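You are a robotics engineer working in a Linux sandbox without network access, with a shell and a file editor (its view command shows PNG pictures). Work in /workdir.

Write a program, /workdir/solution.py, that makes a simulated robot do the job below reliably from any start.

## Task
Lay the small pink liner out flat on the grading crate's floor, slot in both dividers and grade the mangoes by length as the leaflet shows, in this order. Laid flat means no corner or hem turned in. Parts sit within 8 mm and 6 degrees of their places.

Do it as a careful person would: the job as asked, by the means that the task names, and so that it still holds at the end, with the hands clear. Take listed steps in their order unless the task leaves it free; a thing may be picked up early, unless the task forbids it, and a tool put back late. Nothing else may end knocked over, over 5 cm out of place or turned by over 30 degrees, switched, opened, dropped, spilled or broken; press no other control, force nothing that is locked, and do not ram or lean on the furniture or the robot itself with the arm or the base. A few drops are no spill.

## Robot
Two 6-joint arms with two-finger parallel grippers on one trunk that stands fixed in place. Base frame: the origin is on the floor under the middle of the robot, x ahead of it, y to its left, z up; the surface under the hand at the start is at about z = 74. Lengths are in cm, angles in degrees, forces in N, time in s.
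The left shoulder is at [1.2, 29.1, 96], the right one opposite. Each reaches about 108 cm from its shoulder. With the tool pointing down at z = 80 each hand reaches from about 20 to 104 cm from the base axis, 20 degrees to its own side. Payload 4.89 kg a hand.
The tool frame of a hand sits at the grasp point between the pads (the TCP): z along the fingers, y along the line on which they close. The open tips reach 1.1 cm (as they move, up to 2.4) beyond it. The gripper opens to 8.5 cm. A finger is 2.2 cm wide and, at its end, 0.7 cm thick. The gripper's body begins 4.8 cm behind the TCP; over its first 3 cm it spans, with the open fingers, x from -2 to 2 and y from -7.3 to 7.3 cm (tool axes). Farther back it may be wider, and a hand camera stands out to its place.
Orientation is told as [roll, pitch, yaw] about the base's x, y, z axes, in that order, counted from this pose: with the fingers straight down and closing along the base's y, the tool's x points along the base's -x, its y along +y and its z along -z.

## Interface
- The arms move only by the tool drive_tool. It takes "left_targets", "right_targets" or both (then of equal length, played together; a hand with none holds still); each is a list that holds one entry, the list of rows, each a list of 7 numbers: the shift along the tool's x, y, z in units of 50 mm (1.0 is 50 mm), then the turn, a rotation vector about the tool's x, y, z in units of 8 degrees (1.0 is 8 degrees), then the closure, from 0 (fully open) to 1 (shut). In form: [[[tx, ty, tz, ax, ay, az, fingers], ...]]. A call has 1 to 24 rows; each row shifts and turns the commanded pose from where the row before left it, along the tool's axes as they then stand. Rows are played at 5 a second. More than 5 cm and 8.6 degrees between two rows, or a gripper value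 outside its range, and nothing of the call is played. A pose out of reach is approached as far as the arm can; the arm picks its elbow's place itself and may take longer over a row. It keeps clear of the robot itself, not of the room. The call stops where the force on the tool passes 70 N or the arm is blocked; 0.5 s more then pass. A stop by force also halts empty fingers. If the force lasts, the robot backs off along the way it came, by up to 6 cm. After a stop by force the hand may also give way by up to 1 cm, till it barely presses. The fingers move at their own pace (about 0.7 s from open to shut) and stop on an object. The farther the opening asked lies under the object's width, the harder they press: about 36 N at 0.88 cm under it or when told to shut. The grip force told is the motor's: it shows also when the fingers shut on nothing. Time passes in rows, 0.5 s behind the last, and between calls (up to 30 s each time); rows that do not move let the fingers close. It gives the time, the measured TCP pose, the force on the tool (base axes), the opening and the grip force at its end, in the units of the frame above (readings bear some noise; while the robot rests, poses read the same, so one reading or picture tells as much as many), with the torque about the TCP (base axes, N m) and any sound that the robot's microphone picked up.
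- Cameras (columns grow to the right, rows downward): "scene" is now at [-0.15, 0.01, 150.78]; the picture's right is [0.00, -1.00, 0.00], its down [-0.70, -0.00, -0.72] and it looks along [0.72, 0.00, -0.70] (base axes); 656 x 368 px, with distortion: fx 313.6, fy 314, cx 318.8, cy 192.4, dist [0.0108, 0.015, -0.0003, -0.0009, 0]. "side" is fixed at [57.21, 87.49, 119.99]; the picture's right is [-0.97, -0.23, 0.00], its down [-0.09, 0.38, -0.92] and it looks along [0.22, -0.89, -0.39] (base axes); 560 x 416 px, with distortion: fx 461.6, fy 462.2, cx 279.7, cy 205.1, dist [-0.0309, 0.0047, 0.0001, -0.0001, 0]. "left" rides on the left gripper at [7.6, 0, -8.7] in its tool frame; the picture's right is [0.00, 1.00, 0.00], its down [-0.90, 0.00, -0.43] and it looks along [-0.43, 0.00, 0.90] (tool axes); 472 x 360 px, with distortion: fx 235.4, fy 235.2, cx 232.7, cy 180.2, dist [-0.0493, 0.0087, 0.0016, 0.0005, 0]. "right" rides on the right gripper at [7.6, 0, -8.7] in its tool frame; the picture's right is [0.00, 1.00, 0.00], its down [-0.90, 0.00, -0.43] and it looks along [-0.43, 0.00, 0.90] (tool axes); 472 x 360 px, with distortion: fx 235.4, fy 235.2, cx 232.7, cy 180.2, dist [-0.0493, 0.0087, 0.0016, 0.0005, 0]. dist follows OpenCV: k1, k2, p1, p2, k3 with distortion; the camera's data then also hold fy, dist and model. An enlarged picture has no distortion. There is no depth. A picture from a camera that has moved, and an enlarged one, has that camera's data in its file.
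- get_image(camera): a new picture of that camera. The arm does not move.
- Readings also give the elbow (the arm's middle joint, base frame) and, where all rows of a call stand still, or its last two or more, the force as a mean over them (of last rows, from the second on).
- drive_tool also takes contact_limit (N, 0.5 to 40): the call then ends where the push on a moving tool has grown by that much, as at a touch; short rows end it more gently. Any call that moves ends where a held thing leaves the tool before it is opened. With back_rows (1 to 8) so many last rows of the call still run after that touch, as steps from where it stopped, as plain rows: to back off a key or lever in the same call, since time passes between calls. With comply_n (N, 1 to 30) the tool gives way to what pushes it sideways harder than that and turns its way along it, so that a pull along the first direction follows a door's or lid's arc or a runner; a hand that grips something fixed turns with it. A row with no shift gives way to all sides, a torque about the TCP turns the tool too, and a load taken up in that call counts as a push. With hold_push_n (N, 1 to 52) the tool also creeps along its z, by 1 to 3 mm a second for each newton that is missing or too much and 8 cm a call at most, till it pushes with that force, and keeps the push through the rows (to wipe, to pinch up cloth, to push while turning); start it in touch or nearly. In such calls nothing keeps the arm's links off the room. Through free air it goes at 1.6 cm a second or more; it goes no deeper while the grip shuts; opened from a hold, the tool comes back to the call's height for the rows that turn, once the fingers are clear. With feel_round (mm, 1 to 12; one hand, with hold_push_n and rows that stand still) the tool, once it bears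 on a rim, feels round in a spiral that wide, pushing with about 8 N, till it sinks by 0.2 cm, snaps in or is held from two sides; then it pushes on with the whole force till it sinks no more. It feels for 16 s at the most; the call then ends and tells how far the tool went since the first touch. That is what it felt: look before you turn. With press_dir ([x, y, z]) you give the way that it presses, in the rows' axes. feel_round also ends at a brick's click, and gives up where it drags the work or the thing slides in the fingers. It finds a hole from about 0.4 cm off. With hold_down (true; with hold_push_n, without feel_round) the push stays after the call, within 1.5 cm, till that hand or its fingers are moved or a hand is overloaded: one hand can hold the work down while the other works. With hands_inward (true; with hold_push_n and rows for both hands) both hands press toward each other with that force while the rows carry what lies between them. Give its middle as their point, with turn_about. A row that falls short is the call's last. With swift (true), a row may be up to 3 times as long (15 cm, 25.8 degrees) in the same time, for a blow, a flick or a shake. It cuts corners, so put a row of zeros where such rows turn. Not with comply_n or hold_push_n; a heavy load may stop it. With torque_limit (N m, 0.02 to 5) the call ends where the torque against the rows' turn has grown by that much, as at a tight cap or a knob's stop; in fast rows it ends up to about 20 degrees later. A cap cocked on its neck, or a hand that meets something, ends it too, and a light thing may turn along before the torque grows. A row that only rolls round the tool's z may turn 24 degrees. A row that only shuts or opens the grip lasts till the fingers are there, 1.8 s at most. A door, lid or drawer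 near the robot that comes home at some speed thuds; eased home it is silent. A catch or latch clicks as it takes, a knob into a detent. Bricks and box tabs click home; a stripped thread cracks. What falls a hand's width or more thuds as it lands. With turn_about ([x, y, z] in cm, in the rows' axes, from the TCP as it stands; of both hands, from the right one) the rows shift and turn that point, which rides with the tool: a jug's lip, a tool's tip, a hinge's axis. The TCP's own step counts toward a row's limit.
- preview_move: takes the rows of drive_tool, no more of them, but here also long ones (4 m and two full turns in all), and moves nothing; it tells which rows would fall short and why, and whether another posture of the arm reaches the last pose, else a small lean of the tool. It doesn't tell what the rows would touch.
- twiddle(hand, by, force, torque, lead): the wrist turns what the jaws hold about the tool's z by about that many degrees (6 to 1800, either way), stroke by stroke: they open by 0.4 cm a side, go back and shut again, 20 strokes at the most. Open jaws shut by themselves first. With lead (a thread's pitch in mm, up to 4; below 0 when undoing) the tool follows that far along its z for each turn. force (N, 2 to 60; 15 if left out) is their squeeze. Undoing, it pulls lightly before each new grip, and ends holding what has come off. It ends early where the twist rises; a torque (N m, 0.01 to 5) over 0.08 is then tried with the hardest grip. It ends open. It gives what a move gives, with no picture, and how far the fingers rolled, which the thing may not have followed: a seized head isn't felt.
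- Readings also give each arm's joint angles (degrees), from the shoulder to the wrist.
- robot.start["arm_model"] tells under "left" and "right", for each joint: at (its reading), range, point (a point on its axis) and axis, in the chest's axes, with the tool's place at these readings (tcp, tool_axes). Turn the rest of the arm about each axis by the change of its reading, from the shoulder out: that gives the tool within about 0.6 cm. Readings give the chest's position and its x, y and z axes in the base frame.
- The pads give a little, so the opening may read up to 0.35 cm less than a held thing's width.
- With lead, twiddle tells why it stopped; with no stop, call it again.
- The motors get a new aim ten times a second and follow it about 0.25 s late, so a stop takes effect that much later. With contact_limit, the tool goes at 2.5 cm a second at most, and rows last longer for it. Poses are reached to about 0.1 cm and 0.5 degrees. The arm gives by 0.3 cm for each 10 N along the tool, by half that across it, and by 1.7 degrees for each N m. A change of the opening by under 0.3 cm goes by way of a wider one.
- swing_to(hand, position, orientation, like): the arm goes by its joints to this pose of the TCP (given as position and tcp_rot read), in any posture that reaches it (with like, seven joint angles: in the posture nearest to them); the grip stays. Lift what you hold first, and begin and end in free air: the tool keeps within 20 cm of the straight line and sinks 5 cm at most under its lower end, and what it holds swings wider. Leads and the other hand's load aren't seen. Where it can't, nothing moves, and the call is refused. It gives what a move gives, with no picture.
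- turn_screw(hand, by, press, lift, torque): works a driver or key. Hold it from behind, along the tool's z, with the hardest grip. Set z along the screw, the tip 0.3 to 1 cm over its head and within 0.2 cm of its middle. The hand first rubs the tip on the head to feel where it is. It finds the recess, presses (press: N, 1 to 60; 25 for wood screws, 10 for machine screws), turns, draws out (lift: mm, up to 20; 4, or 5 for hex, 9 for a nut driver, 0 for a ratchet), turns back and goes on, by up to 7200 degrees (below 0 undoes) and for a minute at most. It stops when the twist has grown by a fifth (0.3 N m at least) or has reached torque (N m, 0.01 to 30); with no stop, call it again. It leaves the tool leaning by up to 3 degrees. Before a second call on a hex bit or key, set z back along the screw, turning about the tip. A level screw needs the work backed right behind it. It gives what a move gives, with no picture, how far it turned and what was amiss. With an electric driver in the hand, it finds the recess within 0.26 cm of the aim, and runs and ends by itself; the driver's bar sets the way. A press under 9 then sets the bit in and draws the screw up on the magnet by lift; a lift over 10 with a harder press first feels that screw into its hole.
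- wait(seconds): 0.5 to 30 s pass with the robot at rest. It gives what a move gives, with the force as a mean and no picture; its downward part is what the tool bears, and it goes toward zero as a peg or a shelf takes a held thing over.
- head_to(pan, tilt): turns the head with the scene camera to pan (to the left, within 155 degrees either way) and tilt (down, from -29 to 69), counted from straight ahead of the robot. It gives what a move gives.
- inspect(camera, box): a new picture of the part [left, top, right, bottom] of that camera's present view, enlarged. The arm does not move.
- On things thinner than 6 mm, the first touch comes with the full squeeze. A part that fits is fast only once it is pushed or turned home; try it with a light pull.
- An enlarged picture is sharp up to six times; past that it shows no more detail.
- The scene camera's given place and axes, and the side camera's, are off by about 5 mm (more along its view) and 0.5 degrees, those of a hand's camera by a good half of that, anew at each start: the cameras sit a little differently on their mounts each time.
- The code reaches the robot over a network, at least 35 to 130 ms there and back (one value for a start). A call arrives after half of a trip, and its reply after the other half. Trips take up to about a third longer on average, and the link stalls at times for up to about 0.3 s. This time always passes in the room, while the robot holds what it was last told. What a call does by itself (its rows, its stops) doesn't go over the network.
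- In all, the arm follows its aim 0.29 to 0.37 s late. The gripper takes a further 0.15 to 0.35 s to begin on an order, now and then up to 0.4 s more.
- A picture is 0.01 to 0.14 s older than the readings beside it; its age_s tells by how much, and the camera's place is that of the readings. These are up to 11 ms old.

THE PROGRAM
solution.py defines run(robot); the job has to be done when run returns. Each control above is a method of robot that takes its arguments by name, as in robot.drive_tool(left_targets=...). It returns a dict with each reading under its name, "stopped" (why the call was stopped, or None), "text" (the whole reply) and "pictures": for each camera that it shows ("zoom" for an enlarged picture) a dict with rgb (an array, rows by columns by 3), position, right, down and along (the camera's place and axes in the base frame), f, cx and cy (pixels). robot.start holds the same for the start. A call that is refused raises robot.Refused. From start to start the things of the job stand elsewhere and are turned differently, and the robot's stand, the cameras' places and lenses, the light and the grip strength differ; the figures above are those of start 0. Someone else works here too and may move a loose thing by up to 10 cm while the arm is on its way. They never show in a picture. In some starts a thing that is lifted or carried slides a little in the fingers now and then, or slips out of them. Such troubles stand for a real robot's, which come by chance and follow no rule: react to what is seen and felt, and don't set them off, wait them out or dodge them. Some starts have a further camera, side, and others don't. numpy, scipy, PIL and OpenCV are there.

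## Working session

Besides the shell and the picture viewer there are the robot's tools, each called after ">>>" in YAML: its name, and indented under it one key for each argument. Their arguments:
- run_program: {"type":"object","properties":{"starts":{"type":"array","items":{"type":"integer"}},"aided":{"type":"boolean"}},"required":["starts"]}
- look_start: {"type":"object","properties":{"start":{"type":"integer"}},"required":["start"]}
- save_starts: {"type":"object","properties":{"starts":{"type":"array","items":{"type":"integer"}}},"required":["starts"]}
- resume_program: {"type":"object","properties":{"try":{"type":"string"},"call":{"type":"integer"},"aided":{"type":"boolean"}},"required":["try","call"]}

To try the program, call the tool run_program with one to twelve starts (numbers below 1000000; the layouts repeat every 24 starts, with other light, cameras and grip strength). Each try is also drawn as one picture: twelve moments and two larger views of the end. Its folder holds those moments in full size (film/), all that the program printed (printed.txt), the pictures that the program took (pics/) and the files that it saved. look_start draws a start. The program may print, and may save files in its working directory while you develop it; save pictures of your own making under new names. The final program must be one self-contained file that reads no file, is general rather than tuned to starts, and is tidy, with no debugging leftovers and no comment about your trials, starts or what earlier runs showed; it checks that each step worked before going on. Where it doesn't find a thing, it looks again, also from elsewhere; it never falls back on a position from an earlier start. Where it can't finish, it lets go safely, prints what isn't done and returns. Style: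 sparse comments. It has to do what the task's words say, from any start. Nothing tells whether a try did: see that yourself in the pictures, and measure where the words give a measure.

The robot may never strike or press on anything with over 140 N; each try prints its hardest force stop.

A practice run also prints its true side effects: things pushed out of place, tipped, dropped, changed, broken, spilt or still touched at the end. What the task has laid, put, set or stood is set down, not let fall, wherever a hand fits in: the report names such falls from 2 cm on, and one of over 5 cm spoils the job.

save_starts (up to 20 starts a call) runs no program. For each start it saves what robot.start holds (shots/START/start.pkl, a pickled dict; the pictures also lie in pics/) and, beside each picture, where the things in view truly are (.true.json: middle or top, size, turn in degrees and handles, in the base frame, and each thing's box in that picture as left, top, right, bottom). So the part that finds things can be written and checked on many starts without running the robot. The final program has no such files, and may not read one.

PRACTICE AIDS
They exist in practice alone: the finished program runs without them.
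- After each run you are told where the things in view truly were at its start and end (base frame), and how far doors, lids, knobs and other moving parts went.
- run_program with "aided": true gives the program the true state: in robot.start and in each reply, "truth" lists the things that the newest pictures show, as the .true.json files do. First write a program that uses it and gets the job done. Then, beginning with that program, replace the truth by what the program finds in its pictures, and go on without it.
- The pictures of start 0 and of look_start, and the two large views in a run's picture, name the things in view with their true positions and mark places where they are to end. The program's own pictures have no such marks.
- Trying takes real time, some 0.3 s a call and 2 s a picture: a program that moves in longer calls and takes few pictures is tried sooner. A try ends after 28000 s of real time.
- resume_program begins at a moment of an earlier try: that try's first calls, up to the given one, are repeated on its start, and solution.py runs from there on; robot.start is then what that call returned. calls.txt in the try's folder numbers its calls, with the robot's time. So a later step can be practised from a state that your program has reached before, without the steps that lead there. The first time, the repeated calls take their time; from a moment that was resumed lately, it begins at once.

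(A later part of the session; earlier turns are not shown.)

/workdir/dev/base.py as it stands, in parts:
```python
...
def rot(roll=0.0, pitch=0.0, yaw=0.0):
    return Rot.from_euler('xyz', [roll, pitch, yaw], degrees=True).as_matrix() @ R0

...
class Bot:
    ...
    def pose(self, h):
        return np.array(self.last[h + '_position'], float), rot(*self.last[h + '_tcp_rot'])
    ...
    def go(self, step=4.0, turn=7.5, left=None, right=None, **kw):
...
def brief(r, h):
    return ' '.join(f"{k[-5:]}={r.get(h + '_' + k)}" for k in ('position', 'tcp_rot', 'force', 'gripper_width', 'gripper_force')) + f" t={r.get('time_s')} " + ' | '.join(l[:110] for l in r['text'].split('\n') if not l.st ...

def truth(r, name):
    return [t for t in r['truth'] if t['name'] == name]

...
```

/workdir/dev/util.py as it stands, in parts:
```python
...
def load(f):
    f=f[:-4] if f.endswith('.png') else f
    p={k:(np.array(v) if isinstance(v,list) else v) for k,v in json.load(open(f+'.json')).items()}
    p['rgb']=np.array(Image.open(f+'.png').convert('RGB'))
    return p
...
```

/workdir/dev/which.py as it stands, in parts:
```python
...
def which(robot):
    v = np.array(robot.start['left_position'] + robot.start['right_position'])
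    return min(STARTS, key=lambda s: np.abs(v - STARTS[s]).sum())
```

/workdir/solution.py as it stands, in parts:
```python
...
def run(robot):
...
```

View /workdir/dev/m2.png

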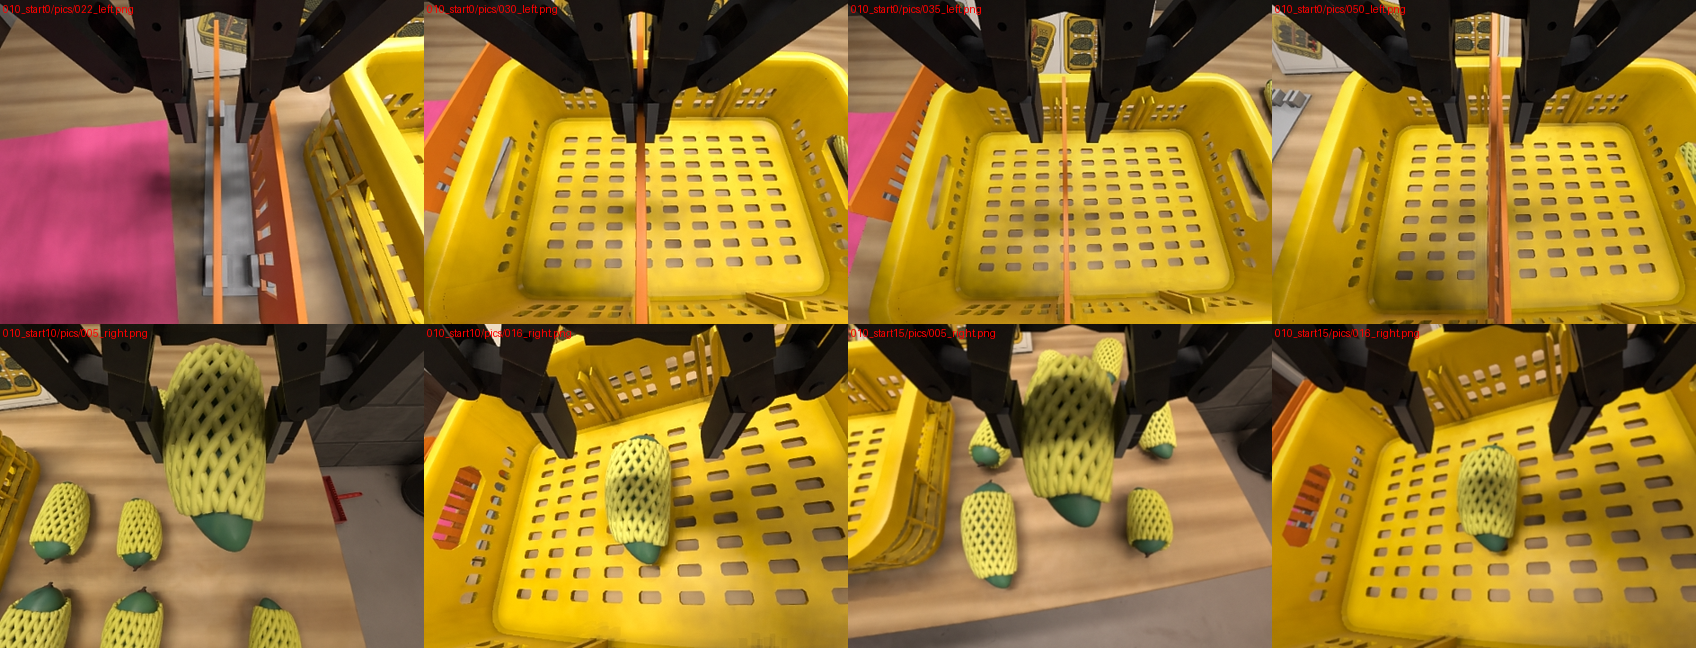

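```bash
cd /workdir; ls; ls dev; cat dev/base.py; cat dev/ba.py; cat dev/util.py; cat dev/mont.py; cat dev/pr.sh
```

```text
dev
pics
runs
shots
solution.py
start0
ba.py
base.py
cal0_right.npy
g.py
g2.py
g3.py
m.png
m2.png
mont.py
pr.sh
sheet0.png
sheet1.png
sum.py
util.py
which.py
import numpy as np
import cv2
from scipy.spatial.transform import Rotation as Rot

R0 = np.diag([-1.0, 1.0, -1.0])

def rot(roll=0.0, pitch=0.0, yaw=0.0):
    return Rot.from_euler('xyz', [roll, pitch, yaw], degrees=True).as_matrix() @ R0

def angles(R):
    return Rot.from_matrix(R @ R0).as_euler('xyz', degrees=True)

def wrap(a):
    return (a + 180.0) % 360.0 - 180.0

def reach(h, p, R):
    """Distance from shoulder to wrist, heading of the arm, turn of the last joint."""
    s = 1.0 if h == 'left' else -1.0
    z = R[:, 2]
    w = np.asarray(p, float) - 24.21 * z - [6.0, 42.0 * s, 96.0]
    r = np.hypot(w[0], w[1])
    a = np.arctan2(w[1], w[0]) + s * np.arcsin(min(1.0, 13.35 / r))
    fwd, side = np.array([np.cos(a), np.sin(a), 0]), np.array([-np.sin(a), np.cos(a), 0])
    a5 = np.cross(z, side)
    a5 /= np.linalg.norm(a5)
    e = w - 10.0 * a5
    return np.hypot(e @ fwd, e[2]), np.degrees(a), np.degrees(np.arctan2(-R[:, 1] @ a5, -R[:, 0] @ a5))

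def unwound(h, p, R):
    e = angles(R)
    _, head, turn = reach(h, p, R)
    e[2] = head + turn + wrap(e[2] - head - turn)
    return e

class Bot:
    def __init__(self, robot):
        self.r = robot
        self.last = robot.start
        self.grip = {h: float(np.clip(1 - robot.start[h + '_gripper_width'] / 8.5, 0, 1)) for h in ('left', 'right')}
    def pose(self, h):
        return np.array(self.last[h + '_position'], float), rot(*self.last[h + '_tcp_rot'])
    def rows(self, h, way, step=4.0, turn=7.5):
        p, R = self.pose(h)
        g = self.grip[h]
        out = []
        for w in way:
            q = p if w[0] is None else np.array(w[0], float)
            Q = R if w[1] is None else w[1]
            g = g if len(w) < 3 or w[2] is None else w[2]
            a, b = unwound(h, p, R), unwound(h, q, Q)
            n = max(1, int(np.ceil(max(np.linalg.norm(q - p) / step, np.linalg.norm(b - a) / turn))))
            if len(w) > 3: n = max(n, w[3])
            d = (q - p) / n
            for i in range(1, n + 1):
                N = rot(*(a + (b - a) * i / n))
                out.append([*(R.T @ d / 5), *(Rot.from_matrix(R.T @ N).as_rotvec(degrees=True) / 8), g])
                R = N
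            p = q
        return [[float(v) for v in r] for r in out]
    def go(self, step=4.0, turn=7.5, left=None, right=None, **kw):
        rows = {h: self.rows(h, w, step, turn) for h, w in (('left', left), ('right', right)) if w}
        n = max(len(r) for r in rows.values())
        for h, r in rows.items():
            r += [[0.0] * 6 + [r[-1][6]]] * (n - len(r))
        for i in range(0, n, 24):
            self.last = self.r.drive_tool(**{h + '_targets': [r[i:i + 24]] for h, r in rows.items()}, **kw)
            for h, r in rows.items():
                self.grip[h] = r[i:i + 24][-1][6]
            if self.last['stopped']:
                break
        return self.last

def project(pic, P):
    d = np.asarray(P, float) - pic['position']
    c = np.stack([d @ pic['right'], d @ pic['down'], d @ pic['along']], -1)
    x, y = c[..., 0] / c[..., 2], c[..., 1] / c[..., 2]
    k1, k2, p1, p2, k3 = pic.get('dist', np.zeros(5))
    r2 = x * x + y * y
    k = 1 + r2 * (k1 + r2 * (k2 + r2 * k3))
    x, y = x * k + 2 * p1 * x * y + p2 * (r2 + 2 * x * x), y * k + p1 * (r2 + 2 * y * y) + 2 * p2 * x * y
    return np.stack([pic['f'] * x + pic['cx'], pic.get('fy', pic['f']) * y + pic['cy']], -1)

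def zoom(robot, cam, pic, pts):
    uv = project(pic, pts)
    lo, hi = uv.min(0), uv.max(0)
    h, w = pic['rgb'].shape[:2]
    box = [int(max(0, lo[0])), int(max(0, lo[1])), int(min(w, hi[0] + 1)), int(min(h, hi[1] + 1))]
    return robot.inspect(camera=cam, box=box)['pictures']['zoom']

def brief(r, h):
    return ' '.join(f"{k[-5:]}={r.get(h + '_' + k)}" for k in ('position', 'tcp_rot', 'force', 'gripper_width', 'gripper_force')) + f" t={r.get('time_s')} " + ' | '.join(l[:110] for l in r['text'].split('\n') if not l.startswith(('left_', 'right_', 'chest', 'head', 'time_s', 'left joints', 'right joints')))

def truth(r, name):
    return [t for t in r['truth'] if t['name'] == name]

def liner(r):
    return [(t['centre'], t['own_corners'], t['top_z'], t['lies_open']) for t in truth(r, 'small pink liner')]
from util import *
from base import *
from scipy.optimize import least_squares
fs=['runs/005_start0/pics/004_right','runs/005_start0/pics/008_right','runs/005_start0/pics/012_right','runs/006_start0/pics/005_right','runs/006_start0/pics/009_right','runs/006_start0/pics/013_right']
pics=[load(f) for f in fs]
def fix(p,c):
    M=np.stack([p['right'],p['down'],p['along']],1)
    q=dict(p); q['position']=p['position']+M@c[:3]
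    M=M@Rot.from_rotvec(c[3:6],degrees=True).as_matrix()
    q['right'],q['down'],q['along']=M.T
    return q
def blobs(p):
    f=p['rgb'].astype(np.float32)
    g=f[...,2]/(f[...,0]+8)
    t=g-cv2.morphologyEx(cv2.GaussianBlur(g,(0,0),0.8),cv2.MORPH_OPEN,np.ones((25,25),np.uint8))
    n,l,s,c=cv2.connectedComponentsWithStats((t>0.25).astype(np.uint8))
    out=[]
    for i in range(1,n):
        if 12<s[i,4]<900:
            m=cv2.dilate((l==i).astype(np.uint8),np.ones((3,3),np.uint8))*np.clip(t-0.08,0,0.35)
            M=cv2.moments(m); out.append((M['m10']/M['m00'],M['m01']/M['m00']))
    return np.array(out)
B=[blobs(p) for p in pics]
I,J=[a.ravel() for a in np.meshgrid(np.arange(-4,5),np.arange(-4,5))]
def holes(x): return np.stack([79+x[9]+J*x[7],-3+x[10]-I*x[6],0*I+x[8]],1)
x=np.array([0,0,0,0,0,0,3.2,1.9,74.6,0,0.])
if __name__=='__main__':
  for it,th in enumerate((5,4,3,2,1.2)):
    M=[]
    for p,b in zip(pics,B):
        uv=project(fix(p,x),holes(x)); d=np.linalg.norm(uv[:,None]-b[None],axis=2)
        k=d.min(1)<th; M.append((k,b[d.argmin(1)][k]))
    f=lambda x: np.concatenate([(project(fix(p,x),holes(x))[k]-b).ravel() for p,(k,b) in zip(pics,M)]+[[(x[8]-74.6)*1]])
    r=least_squares(f,x,loss='soft_l1',f_scale=0.3); x=r.x
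    print([int(k.sum()) for k,b in M],x.round(3),np.std(r.fun).round(3))
  for p,(k,b) in zip(pics,M): e=project(fix(p,x),holes(x))[k]-b; print(e.mean(0).round(2),e.std(0).round(2))
  np.save('dev/cal0_right.npy',x)
  def rect(p,z,s=22):
    U,V=np.meshgrid(np.arange(-22*s,22*s+1)/s,np.arange(16*s,-16*s-1,-1)/s)
    uv=project(fix(p,x),np.stack([79+V,-3-U,0*U+z],-1)).astype(np.float32)
    return cv2.remap(p['rgb'],uv[...,0],uv[...,1],cv2.INTER_CUBIC)
  save('dev/m.png',np.vstack([np.hstack([rect(pics[i],85) for i in r]) for r in ((0,1),(2,3))]))
import json, sys, glob, numpy as np, cv2
from PIL import Image
sys.path.insert(0,'/workdir/dev')
def load(f):
    f=f[:-4] if f.endswith('.png') else f
    p={k:(np.array(v) if isinstance(v,list) else v) for k,v in json.load(open(f+'.json')).items()}
    p['rgb']=np.array(Image.open(f+'.png').convert('RGB'))
    return p
def save(f,a): Image.fromarray(np.clip(a,0,255).astype(np.uint8)).save(f)
import sys
from PIL import Image, ImageDraw
# usage: mont.py out cols scale files... (suffix :r to rotate by 180)
out,cols,sc=sys.argv[1],int(sys.argv[2]),float(sys.argv[3])
ims=[]
for f in sys.argv[4:]:
    r=f.endswith(':r'); f=f[:-2] if r else f
    im=Image.open(f).convert('RGB')
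    if r: im=im.rotate(180)
    im=im.resize((int(im.width*sc),int(im.height*sc)),Image.LANCZOS)
    ImageDraw.Draw(im).text((3,3),'/'.join(f.split('/')[-3:]),fill='red')
    ims.append(im)
w=max(i.width for i in ims);h=max(i.height for i in ims)
W=Image.new('RGB',(w*cols,h*((len(ims)+cols-1)//cols)))
for k,i in enumerate(ims): W.paste(i,((k%cols)*w,(k//cols)*h))
W.save(out)
#!/bin/bash
# print the output of the last N runs
for d in $(ls -d /workdir/runs/* | tail -${1:-1}); do echo "== $d"; cut -c1-${2:-260} $d/printed.txt; done
```

```bash
cd /workdir; ls runs | head -80; sed -n '/^def run/,$p' solution.py; cat runs/010_start0/printed.txt | tail -60; cat runs/010_start0/calls.txt | tail -40
```

```text
003_start0
004_start0
005_start0
006_start0
007_start0
007_start10
007_start15
007_start18
008_start0
008_start10
008_start12
008_start15
008_start18
008_start20
008_start21
008_start22
008_start23
008_start3
009_start0
009_start10
009_start15
009_start18
009_start20
009_start21
010_start0
010_start10
010_start15
010_start18
def run(robot):
    b = Bot(robot)
    s = which(robot)
    if s == 0:
        b.go(left=[([60, 40, 105], rot())], right=[([79, -3, 100], rot(0, 0, 0), 1)])
        for z in (78, 81, 84):
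            b.go(right=[([79, -3, z + 2.4], rot(0, 0, 90)), ([85, -4.5, z + 2.4], rot(-35, 0, 90) if False else None)])
            R = rot(0, 0, 90); R = Rot.from_euler('y', -35, degrees=True).as_matrix() @ R
            tip = np.array([88.5, -4.5, z])
            b.go(right=[(tip - 2.4 * R[:, 2], R)])
            r = b.go(step=0.2, right=[(tip - 2.4 * R[:, 2] + [4, 0, 0], R)], contact_limit=2)
            p, R = b.pose('right'); print('tip corner', p + 2.4 * R[:, 2] + 0.75 * np.array([np.cos(np.radians(35)), 0, np.sin(np.radians(35))]), brief(r, 'right'))
            b.go(right=[([85, -4.5, z + 2.4], R)])
        b.go(right=[([79, -3, 100], None), ([55, -45, 105], rot())])
        D = truth(robot.start, 'crate divider')
        for d, sx in zip(D, (-3.85, 7.9)):
            c = np.array(d['centre']); R = rot(0, 0, d['yaw'])
            b.go(left=[([*c[:2], 95], R, 0.72), ([*c[:2], 86], R)])
            robot.get_image(camera='left')
            r = b.go(step=1, left=[([*c[:2], 83.5], R)]); print(brief(r, 'left'))
            r = b.go(left=[(None, None, 1)]); print(brief(r, 'left'))
            r = b.go(step=2, left=[([*c[:2], 96], R)]); print(brief(r, 'left'))
            t = [79, -3 - sx]
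            r = b.go(left=[([*t, 96], rot()), (None, None, None, 2)])
            r = b.go(left=[([*t, 93], rot()), (None, None, None, 2)])
            r = robot.get_image(camera='left'); print([(t['centre'], t['yaw'], t['tilt']) for t in truth(r, 'crate divider')])
            r = b.go(step=0.5, left=[([*t, 83], rot())], contact_limit=8); print(brief(r, 'left'))
            r = b.go(left=[(None, None, 0.7)])
            r = b.go(left=[([*t, 96], rot())])
            r = robot.get_image(camera='left'); print([(t['centre'], t['yaw'], t['tilt']) for t in truth(r, 'crate divider')])
        return
    kind = {10: 'long', 15: 'medium', 18: 'short'}[s]
    M = truth(robot.start, kind + ' netted mango')
    m = min(M, key=lambda t: t['centre'][0] + (100 if t['centre'][1] > -35 else 0))
    print(ms(m))
    c = np.array(m['centre']); yaw = wrap(m['yaw'] * 2) / 2
    g = 1 - (m['size'][1] + 1.6) / 8.54
    b.go(left=[([60, 40, 105], rot())], right=[([*c[:2], 95], rot(0, 0, yaw), g), (c + [0, 0, 1], None)])
    r = b.go(right=[(None, None, 1 - (m['size'][1] - 0.6) / 8.54)]); print(brief(r, 'right'))
    r = b.go(right=[([*c[:2], 92], None)]); print(brief(r, 'right'))
    r = robot.get_image(camera='right'); print('held', ms(near(r, c)))
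    c = np.array([79, -3, c[2] + 0.8])
    for phi in (20, -20, 10, -10, 0):
        R = rot(phi, 0, 0)
        r = b.go(right=[([*c[:2], 92], R), (c - R[:, 2] + [0, 0, 0.8], R)])
        r = b.go(step=0.2, right=[(c - R[:, 2] - [0, 0, 0.5], R)], contact_limit=1.5)
        r = robot.get_image(camera='right'); print(phi, 'down', ms(near(r, c)), brief(b.last, 'right')[:100])
        r = b.go(right=[(None, None, g)])
        r = robot.get_image(camera='right'); print('open', ms(near(r, c)))
        r = b.go(right=[(b.pose('right')[0] - 8 * R[:, 2], None)])
        r = robot.get_image(camera='right'); print('clear', ms(near(r, c)))
        robot.wait(seconds=3)
        r = robot.get_image(camera='right'); m = near(r, c); print('rest', ms(m))
        q = np.array(m['centre']); yaw = wrap(m['yaw'] * 2) / 2
        b.go(right=[(q + [0, 0, 8], rot(0, 0, yaw), g), (q + [0, 0, 1], None)])
        r = b.go(right=[(None, None, 1 - (m['size'][1] - 0.6) / 8.54)])
        r = b.go(right=[([*q[:2], 92], None)])
tip corner [91.74123215 -4.43441671 78.43146404] ition=[89.74, -4.43, 79.96] p_rot=[-35.3, 0.2, 90.1] force=[0.5, 0.1, -1.0] width=0.0 force=27.1 t=12.3 stopped in row 16 (right hand): the force on the tool changed by as much as was asked; the commanded pose now 
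tip corner [92.1840625  -4.50926982 81.38943623] ition=[90.2, -4.5, 82.93] p_rot=[-34.8, 0.2, 89.9] force=[0.7, 0.1, -0.1] width=0.0 force=27.4 t=21.7 stopped in row 18 (right hand): the force on the tool changed by as much as was asked; the commanded pose now 
tip corner [92.98751204 -4.3776034  84.45181783] ition=[91.0, -4.38, 85.99] p_rot=[-34.9, 0.0, 90.1] force=[-1.5, -0.4, 0.6] width=0.0 force=27.8 t=31.8 
ition=[88.29, 25.7, 83.44] p_rot=[0.3, -0.1, -5.9] force=[-0.5, 0.1, 0.0] width=2.29 force=0.0 t=42.0 
ition=[88.28, 25.69, 83.43] p_rot=[0.2, -0.1, -5.9] force=[-0.7, -0.2, -0.5] width=0.4 force=32.8 t=43.4 
ition=[88.07, 25.68, 95.99] p_rot=[0.2, 0.2, -5.9] force=[-0.5, 0.5, -0.7] width=0.4 force=32.2 t=45.6 
[([78.9, 0.9, 88.6], 0.0, 0), ([87.8, 22.1, 79.1], -6.0, 0)]
ition=[78.95, 0.81, 87.38] p_rot=[-0.1, -0.3, 0.2] force=[0.6, -0.1, -4.8] width=0.4 force=32.1 t=53.1 stopped in row 14 (left hand): the force on the tool changed by as much as was asked; the commanded pose now l
[([78.9, 0.8, 83.0], 0.0, 0), ([87.8, 22.1, 79.1], -6.0, 0)]
ition=[87.75, 22.06, 83.43] p_rot=[0.0, -0.2, -5.9] force=[-0.3, 0.1, -1.2] width=2.38 force=0.0 t=60.6 
ition=[87.74, 22.07, 83.41] p_rot=[0.0, -0.2, -5.9] force=[0.7, 0.7, 0.4] width=0.41 force=31.8 t=62.3 
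ition=[87.73, 22.11, 96.03] p_rot=[0.0, -0.2, -5.9] force=[-0.2, 0.2, -1.7] width=0.41 force=31.5 t=64.5 
[([77.4, -11.2, 83.0], 0.0, 3), ([79.3, -10.9, 89.1], 0.0, 3)]
ition=[79.04, -11.22, 90.18] p_rot=[-0.4, -0.2, -0.5] force=[-0.6, -0.3, 0.7] width=0.41 force=31.7 t=71.1 stopped in row 9 (left hand): the force on the tool changed by as much as was asked; the commanded pose now li
[([78.1, -11.7, 83.0], 0.0, 2), ([79.9, -11.2, 84.3], -1.0, 28)]
1 2.8 s drive_tool
2 6.7 s drive_tool
3 8.5 s drive_tool
4 12.3 s drive_tool
5 13.5 s drive_tool
6 15.7 s drive_tool
7 17.5 s drive_tool
8 21.7 s drive_tool
9 23.0 s drive_tool
10 25.2 s drive_tool
11 27.0 s drive_tool
12 31.8 s drive_tool
13 33.0 s drive_tool
14 37.2 s drive_tool
15 40.4 s drive_tool
16 40.5 s get_image
17 42.0 s drive_tool
18 43.4 s drive_tool
19 45.6 s drive_tool
20 48.2 s drive_tool
21 49.6 s drive_tool
22 49.7 s get_image
23 53.1 s drive_tool
24 55.0 s drive_tool
25 56.4 s drive_tool
26 56.5 s get_image
27 59.1 s drive_tool
28 59.2 s get_image
29 60.6 s drive_tool
30 62.3 s drive_tool
31 64.5 s drive_tool
32 67.1 s drive_tool
33 68.5 s drive_tool
34 68.6 s get_image
35 71.1 s drive_tool
36 72.5 s drive_tool
37 73.7 s drive_tool
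38 73.8 s get_image
```

View /workdir/runs/010_start0/film.png

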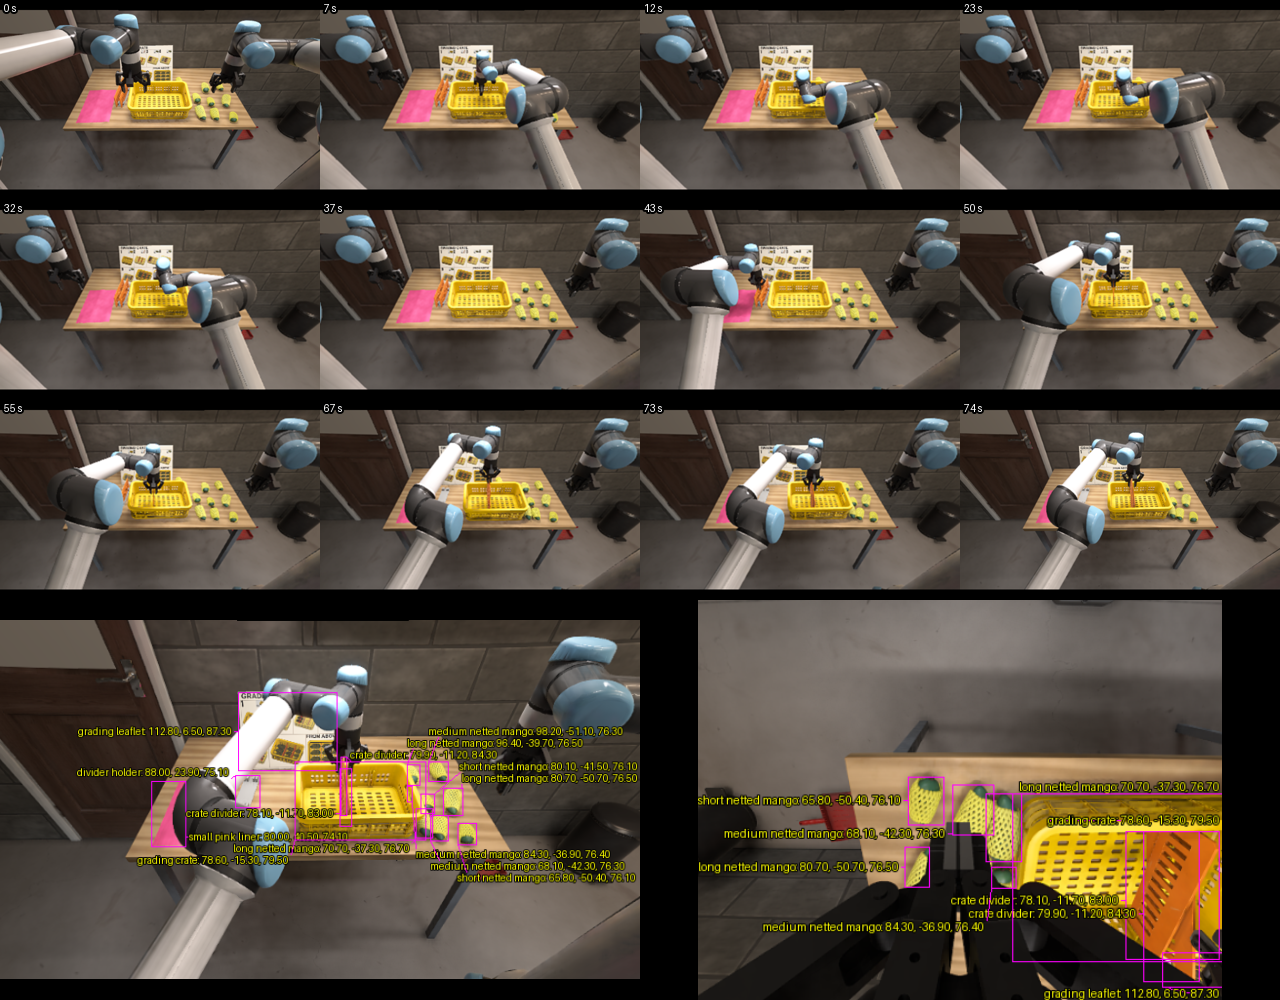

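```bash
cd /workdir; ls runs/010_start0/pics runs/010_start0/film; python3 - <<'E'
import glob
fs=sorted(glob.glob('runs/010_start0/pics/*left.png'))
print(fs)
import subprocess
subprocess.run(['python3','dev/mont.py','dev/m.png','3','1.2']+[f+':r' for f in fs])
E
```

```text
runs/010_start0/film:
00_0s.png
01_7s.png
02_12s.png
03_23s.png
04_32s.png
05_37s.png
06_43s.png
07_50s.png
08_55s.png
09_67s.png
10_73s.png
11_74s.png

runs/010_start0/pics:
000_left.json
000_left.png
000_right.json
000_right.png
000_scene.json
000_scene.png
000_side.json
000_side.png
022_left.json
022_left.png
030_left.json
030_left.png
035_left.json
035_left.png
037_left.json
037_left.png
045_left.json
045_left.png
050_left.json
050_left.png
['runs/010_start0/pics/000_left.png', 'runs/010_start0/pics/022_left.png', 'runs/010_start0/pics/030_left.png', 'runs/010_start0/pics/035_left.png', 'runs/010_start0/pics/037_left.png', 'runs/010_start0/pics/045_left.png', 'runs/010_start0/pics/050_left.png']
```

View /workdir/dev/m.png

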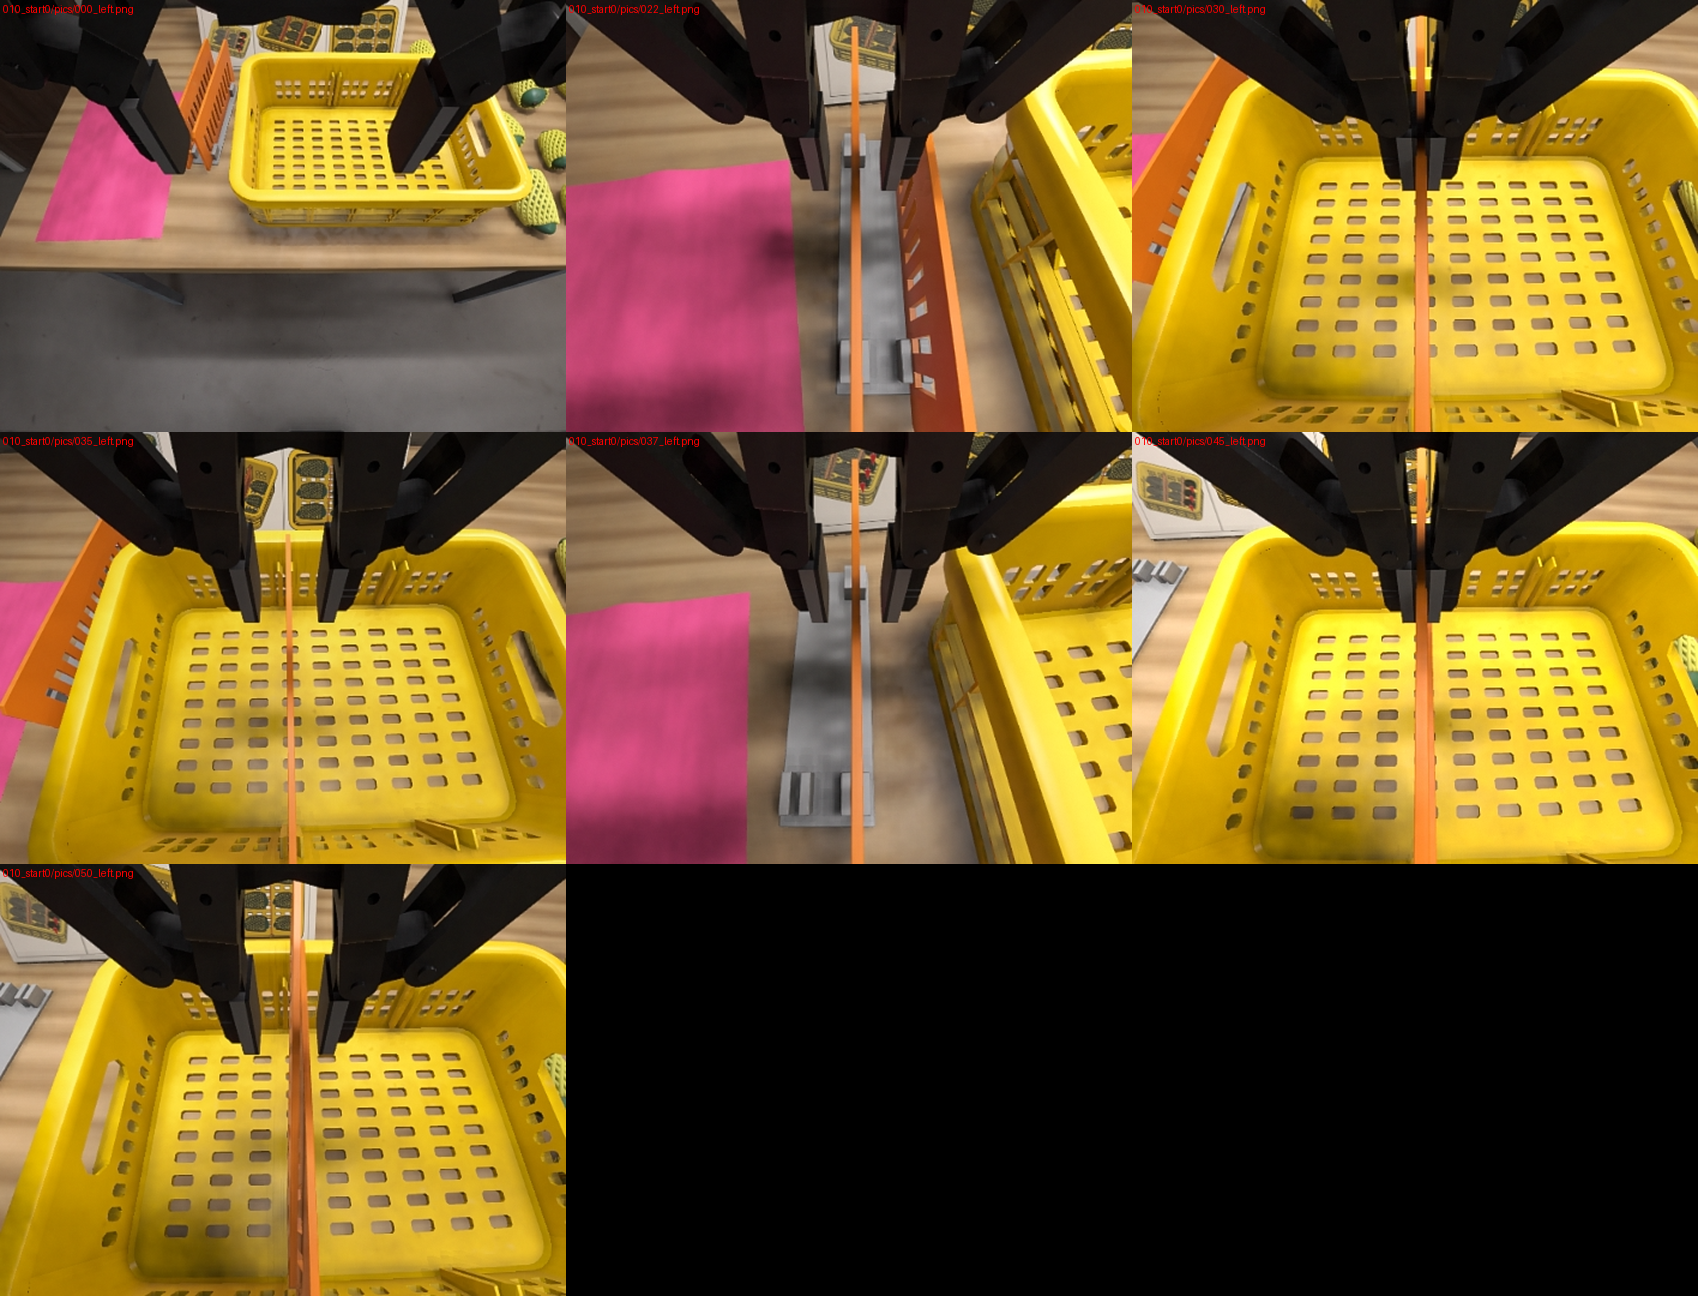

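```bash
cd /workdir; cat dev/which.py | cut -c1-200 | head -20; python3 - <<'E'
import json
for s in range(24):
    import pickle
    t=json.load(open(f'shots/{s}/pics/000_scene.true.json'))
    t=t if isinstance(t,list) else t.get('things',t)
    d={}
    for o in t: d.setdefault(o['name'],[]).append(o)
    print(s,[(o['centre'][:2],o['yaw']) for o in d['grading crate']],[(o['centre'][:2],o['yaw']) for o in d.get('divider holder',[])],[(o['centre'][:2],o.get('yaw')) for o in d['small pink liner']],[(o['centre'][:2],o.get('yaw')) for o in d['grading leaflet']])
print(d['small pink liner'],d['grading leaflet'])
E
```

```text
STARTS = {0: [55.24, 9.41, 106.93, 58.47, -32.91, 103.82], 1: [55.0, 10.85, 105.3, 49.98, -45.06, 102.51], 2: [54.99, 10.9, 111.3, 59.84, -32.15, 110.49], 3: [54.38, 13.59, 104.5, 58.22, -42.93, 111.2
def which(robot):
    v = np.array(robot.start['left_position'] + robot.start['right_position'])
    return min(STARTS, key=lambda s: np.abs(v - STARTS[s]).sum())Traceback (most recent call last):
  File "<stdin>", line 8, in <module>
KeyError: 'grading leaflet'
```

```bash
cd /workdir; cat > dev/tr.py <<'E'
import json,glob
def start_truth(s):
    d={}
    for f in sorted(glob.glob(f'/workdir/shots/{s}/pics/000_*.true.json')):
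        t=json.load(open(f))
        t=t if isinstance(t,list) else t.get('things',t)
        for o in t:
            L=d.setdefault(o['name'],[])
            if not any(abs(o['centre'][0]-q['centre'][0])+abs(o['centre'][1]-q['centre'][1])<0.5 for q in L): L.append(o)
    return d
E
python3 - <<'E'
import sys; sys.path.insert(0,'dev')
from tr import *
for s in range(24):
    d=start_truth(s)
    print(s,*[[(*o['centre'][:2],o.get('yaw')) for o in d.get(k,[])] for k in ('grading crate','divider holder','small pink liner','grading leaflet')])
print(d['small pink liner'],d['grading leaflet'])
E
```

```text
Traceback (most recent call last):
  File "<stdin>", line 4, in <module>
  File "/workdir/dev/tr.py", line 9, in start_truth
    if not any(abs(o['centre'][0]-q['centre'][0])+abs(o['centre'][1]-q['centre'][1])<0.5 for q in L): L.append(o)
           ~~~^^^^^^^^^^^^^^^^^^^^^^^^^^^^^^^^^^^^^^^^^^^^^^^^^^^^^^^^^^^^^^^^^^^^^^^^^^^^^^^^^^^^^^
  File "/workdir/dev/tr.py", line 9, in <genexpr>
    if not any(abs(o['centre'][0]-q['centre'][0])+abs(o['centre'][1]-q['centre'][1])<0.5 for q in L): L.append(o)
                   ~^^^^^^^^^^
KeyError: 'centre'
```

```bash
cd /workdir; sed -i "s/        for o in t:/        for o in t:\n            if 'centre' not in o: continue/" dev/tr.py
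python3 - <<'E'
import sys; sys.path.insert(0,'dev')
from tr import *
for s in range(24):
    d=start_truth(s)
    print(s,*[[(*o['centre'][:2],o.get('yaw')) for o in d.get(k,[])] for k in ('grading crate','divider holder','small pink liner','grading leaflet')])
print(d['small pink liner'],d.get('grading leaflet'))
E
```

```text
0 [(79.0, -3.0, -90.0)] [] [(80.0, 40.5, None)] []
1 [(79.0, -13.0, -90.0)] [(79.3, 14.1, -13.0)] [(80.0, 30.5, None)] []
2 [] [] [(85.0, 40.5, None)] []
3 [(79.0, -8.0, -90.0)] [(82.1, 18.2, -8.0)] [(80.0, 35.5, None)] []
4 [(84.0, -3.0, -90.0)] [(80.5, 24.1, -3.0)] [(85.0, 40.5, None)] []
5 [(84.0, -3.0, -90.0)] [(91.9, 23.4, -5.0)] [(85.0, 40.5, None)] []
6 [(84.0, -8.0, -90.0)] [] [(85.0, 35.5, None)] []
7 [(79.0, -13.0, -90.0)] [(90.7, 14.3, 3.0)] [(80.0, 30.5, None)] []
8 [] [] [(80.0, 30.5, None)] []
9 [(84.0, -3.0, -90.0)] [] [(85.0, 40.5, None)] []
10 [(79.0, -3.0, -90.0)] [(77.0, 24.1, -11.0)] [(80.0, 40.5, None)] []
11 [(84.0, -8.0, -90.0)] [] [(85.0, 35.5, None)] []
12 [] [] [(80.0, 35.5, None)] []
13 [(80.1, -18.0, -5.0)] [(86.4, 10.4, -11.0)] [(80.0, 30.5, None)] []
14 [] [] [(85.0, 40.5, None)] []
15 [(79.0, -3.0, -90.0)] [] [(80.0, 40.5, None)] []
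16 [(80.1, -4.1, -179.0)] [(76.5, 17.1, 9.0)] [(80.0, 40.5, None)] []
17 [(84.0, -3.0, -90.0)] [] [(85.0, 40.5, None)] []
18 [(79.0, -3.0, -90.0)] [] [(80.0, 40.5, None)] []
19 [(79.0, -13.0, -90.0)] [(74.4, 15.2, -3.0)] [(80.0, 30.5, None)] []
20 [(79.0, -3.0, -90.0)] [(80.0, 23.7, 4.0)] [(80.0, 40.5, None)] []
21 [] [] [(80.0, 40.5, None)] []
22 [] [] [(80.0, 35.5, None)] []
23 [(79.0, -3.0, -90.0)] [(81.5, 22.7, -4.0)] [(80.0, 40.5, None)] []
[{'name': 'small pink liner', 'centre': [80.0, 40.5, 74.1], 'corners': [[63.2, 50.4, 74.0], [63.9, 29.5, 74.0], [96.9, 30.6, 74.0], [96.1, 51.5, 74.0]], 'top_z': 74.6, 'own_corners': [[63.9, 29.5, 74.0], [96.9, 30.6, 74.0], [96.1, 51.5, 74.0], [63.2, 50.4, 74.0]], 'lies_open': 1.0, 'box': [314, 173, 454, 306]}] None
```

```bash
cd /workdir; cat > dev/exp.py <<'E'

def G(w): return float(np.clip(1 - w / 8.54, 0, 1))
def tipl(w): return 1.1 + np.sqrt(5.75**2 - (w / 2 - 0.57)**2) - 4.4
def show(robot, tag):
    r = robot.get_image(camera='left')
    for t in truth(r, 'small pink liner'):
        print(tag, t['centre'], t['own_corners'], t['top_z'], t['lies_open'], [(c['centre'][:2], c['yaw']) for c in truth(r, 'grading crate')])

def run(robot):
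    b = Bot(robot)
    s = which(robot)
    W, d, wend = {0: (3.5, 14, 0), 20: (3.0, 14, 0), 23: (3.5, 15.2, 0), 10: (6.5, 15.2, 0), 15: (4.5, 14, 0.4), 18: (3.5, 12.5, 0)}[s]
    c = np.array([80, 40.5]); u = np.array([np.cos(np.radians(1.9)), np.sin(np.radians(1.9))])
    p = c - d * u
    R = rot(0, 0, 1.9)
    b.go(left=[([*p, 90], R, G(W)), ([*p, 78], R)], right=[([55, -45, 105], rot())])
    b.go(step=0.5, left=[([*p, 75], R)], contact_limit=3)
    r = b.go(left=[(None, None, G(wend), 5)], hold_push_n=5); print(brief(r, 'left')[:130])
    r = b.go(step=2, left=[([*p, 98], R)])
    t = np.array([79, -3 + d]); R = rot(0, 0, -90)
    r = b.go(step=3, turn=6, left=[([*t, 98], R), (None, None, None, 3)])
    show(robot, 'carry')
    r = b.go(step=2, left=[([*t, 79.5], R)])
    r = b.go(step=0.5, left=[([*t, 76], R)], contact_limit=3); print(brief(r, 'left')[:130])
    show(robot, 'down')
    r = b.go(left=[(None, None, G(w)) for w in np.linspace(0.4, W + 1.7, 18)], hold_push_n=5)
    show(robot, 'spread')
    r = b.go(step=2, left=[([*t, 90], R)])
    show(robot, 'up')
    for k, f in ((15.0, 5), (15.0, 20), (11, 20)):
        t = np.array([79, -3 + k])
        b.go(left=[([*t, 80.5], R, 1)])
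        r = b.go(step=0.5, left=[([*t, 76], R)], contact_limit=3)
        r = b.go(left=[(None, None, None, 12)], hold_push_n=f); print(brief(r, 'left')[:130])
        r = b.go(step=2, left=[([*t, 90], R)])
        show(robot, f'press {k} {f}')
    t = np.array([79, -3])
    for f, sh in ((2, [0.5, 0]), (4, [-0.5, 0.3])):
        b.go(left=[([*t, 78], R, G(7))])
        r = b.go(step=0.5, left=[([*t, 75], R)], contact_limit=2)
        r = b.go(left=[(None, None, None, 3), (b.pose('left')[0] + [*sh, 0], None, None, 4)], hold_push_n=f); print(brief(r, 'left')[:130])
        r = b.go(step=2, left=[([*t, 90], R)])
        show(robot, f'slide {f} {sh}')
    if s not in (0, 20): return
    D = {0: [([88.3, 25.7], -6), ([87.8, 22.1], -6)]}.get(s) or [(t['centre'][:2], t['yaw']) for t in truth(robot.start, 'crate divider')]
    for (c, yaw), sx in zip(D, (-3.85, 7.9)):
        R = rot(0, 0, yaw)
        b.go(left=[([*b.pose('left')[0][:2], 98], None), ([*c, 98], R, 0.72), ([*c, 86], R)])
        r = b.go(step=1, left=[([*c, 83.5], R)])
        r = b.go(left=[(None, None, 1)])
        r = b.go(step=2, left=[([*c, 98], R)])
        t = [79, -3 - sx]
        r = b.go(left=[([*t, 98], rot()), (None, None, None, 2)])
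        r = b.go(step=1, left=[([*t, 90], rot())], contact_limit=5)
        for z in np.arange(89, 82.5, -0.5):
            r = b.go(step=1, left=[([*t, z], rot())], contact_limit=25); print(z, r['left_position'], r['left_force'], r['left_ft_torque'], r['stopped'] and r['stopped'][:30], [l for l in r['text'].split('\n') if 'sound' in l or 'click' in l or 'hear' in l])
            if r['left_force'][2] > 30: break
        r = b.go(left=[(None, None, 0.7)])
        r = b.go(left=[([*t, 96], rot())])
        r = robot.get_image(camera='left'); print([(t['centre'], t['yaw'], t['tilt']) for t in truth(r, 'crate divider')])
        show(robot, 'div')
E
(cat dev/base.py; echo; cat dev/which.py; echo; cat dev/exp.py) > solution.py
```

```text
(no output)
```

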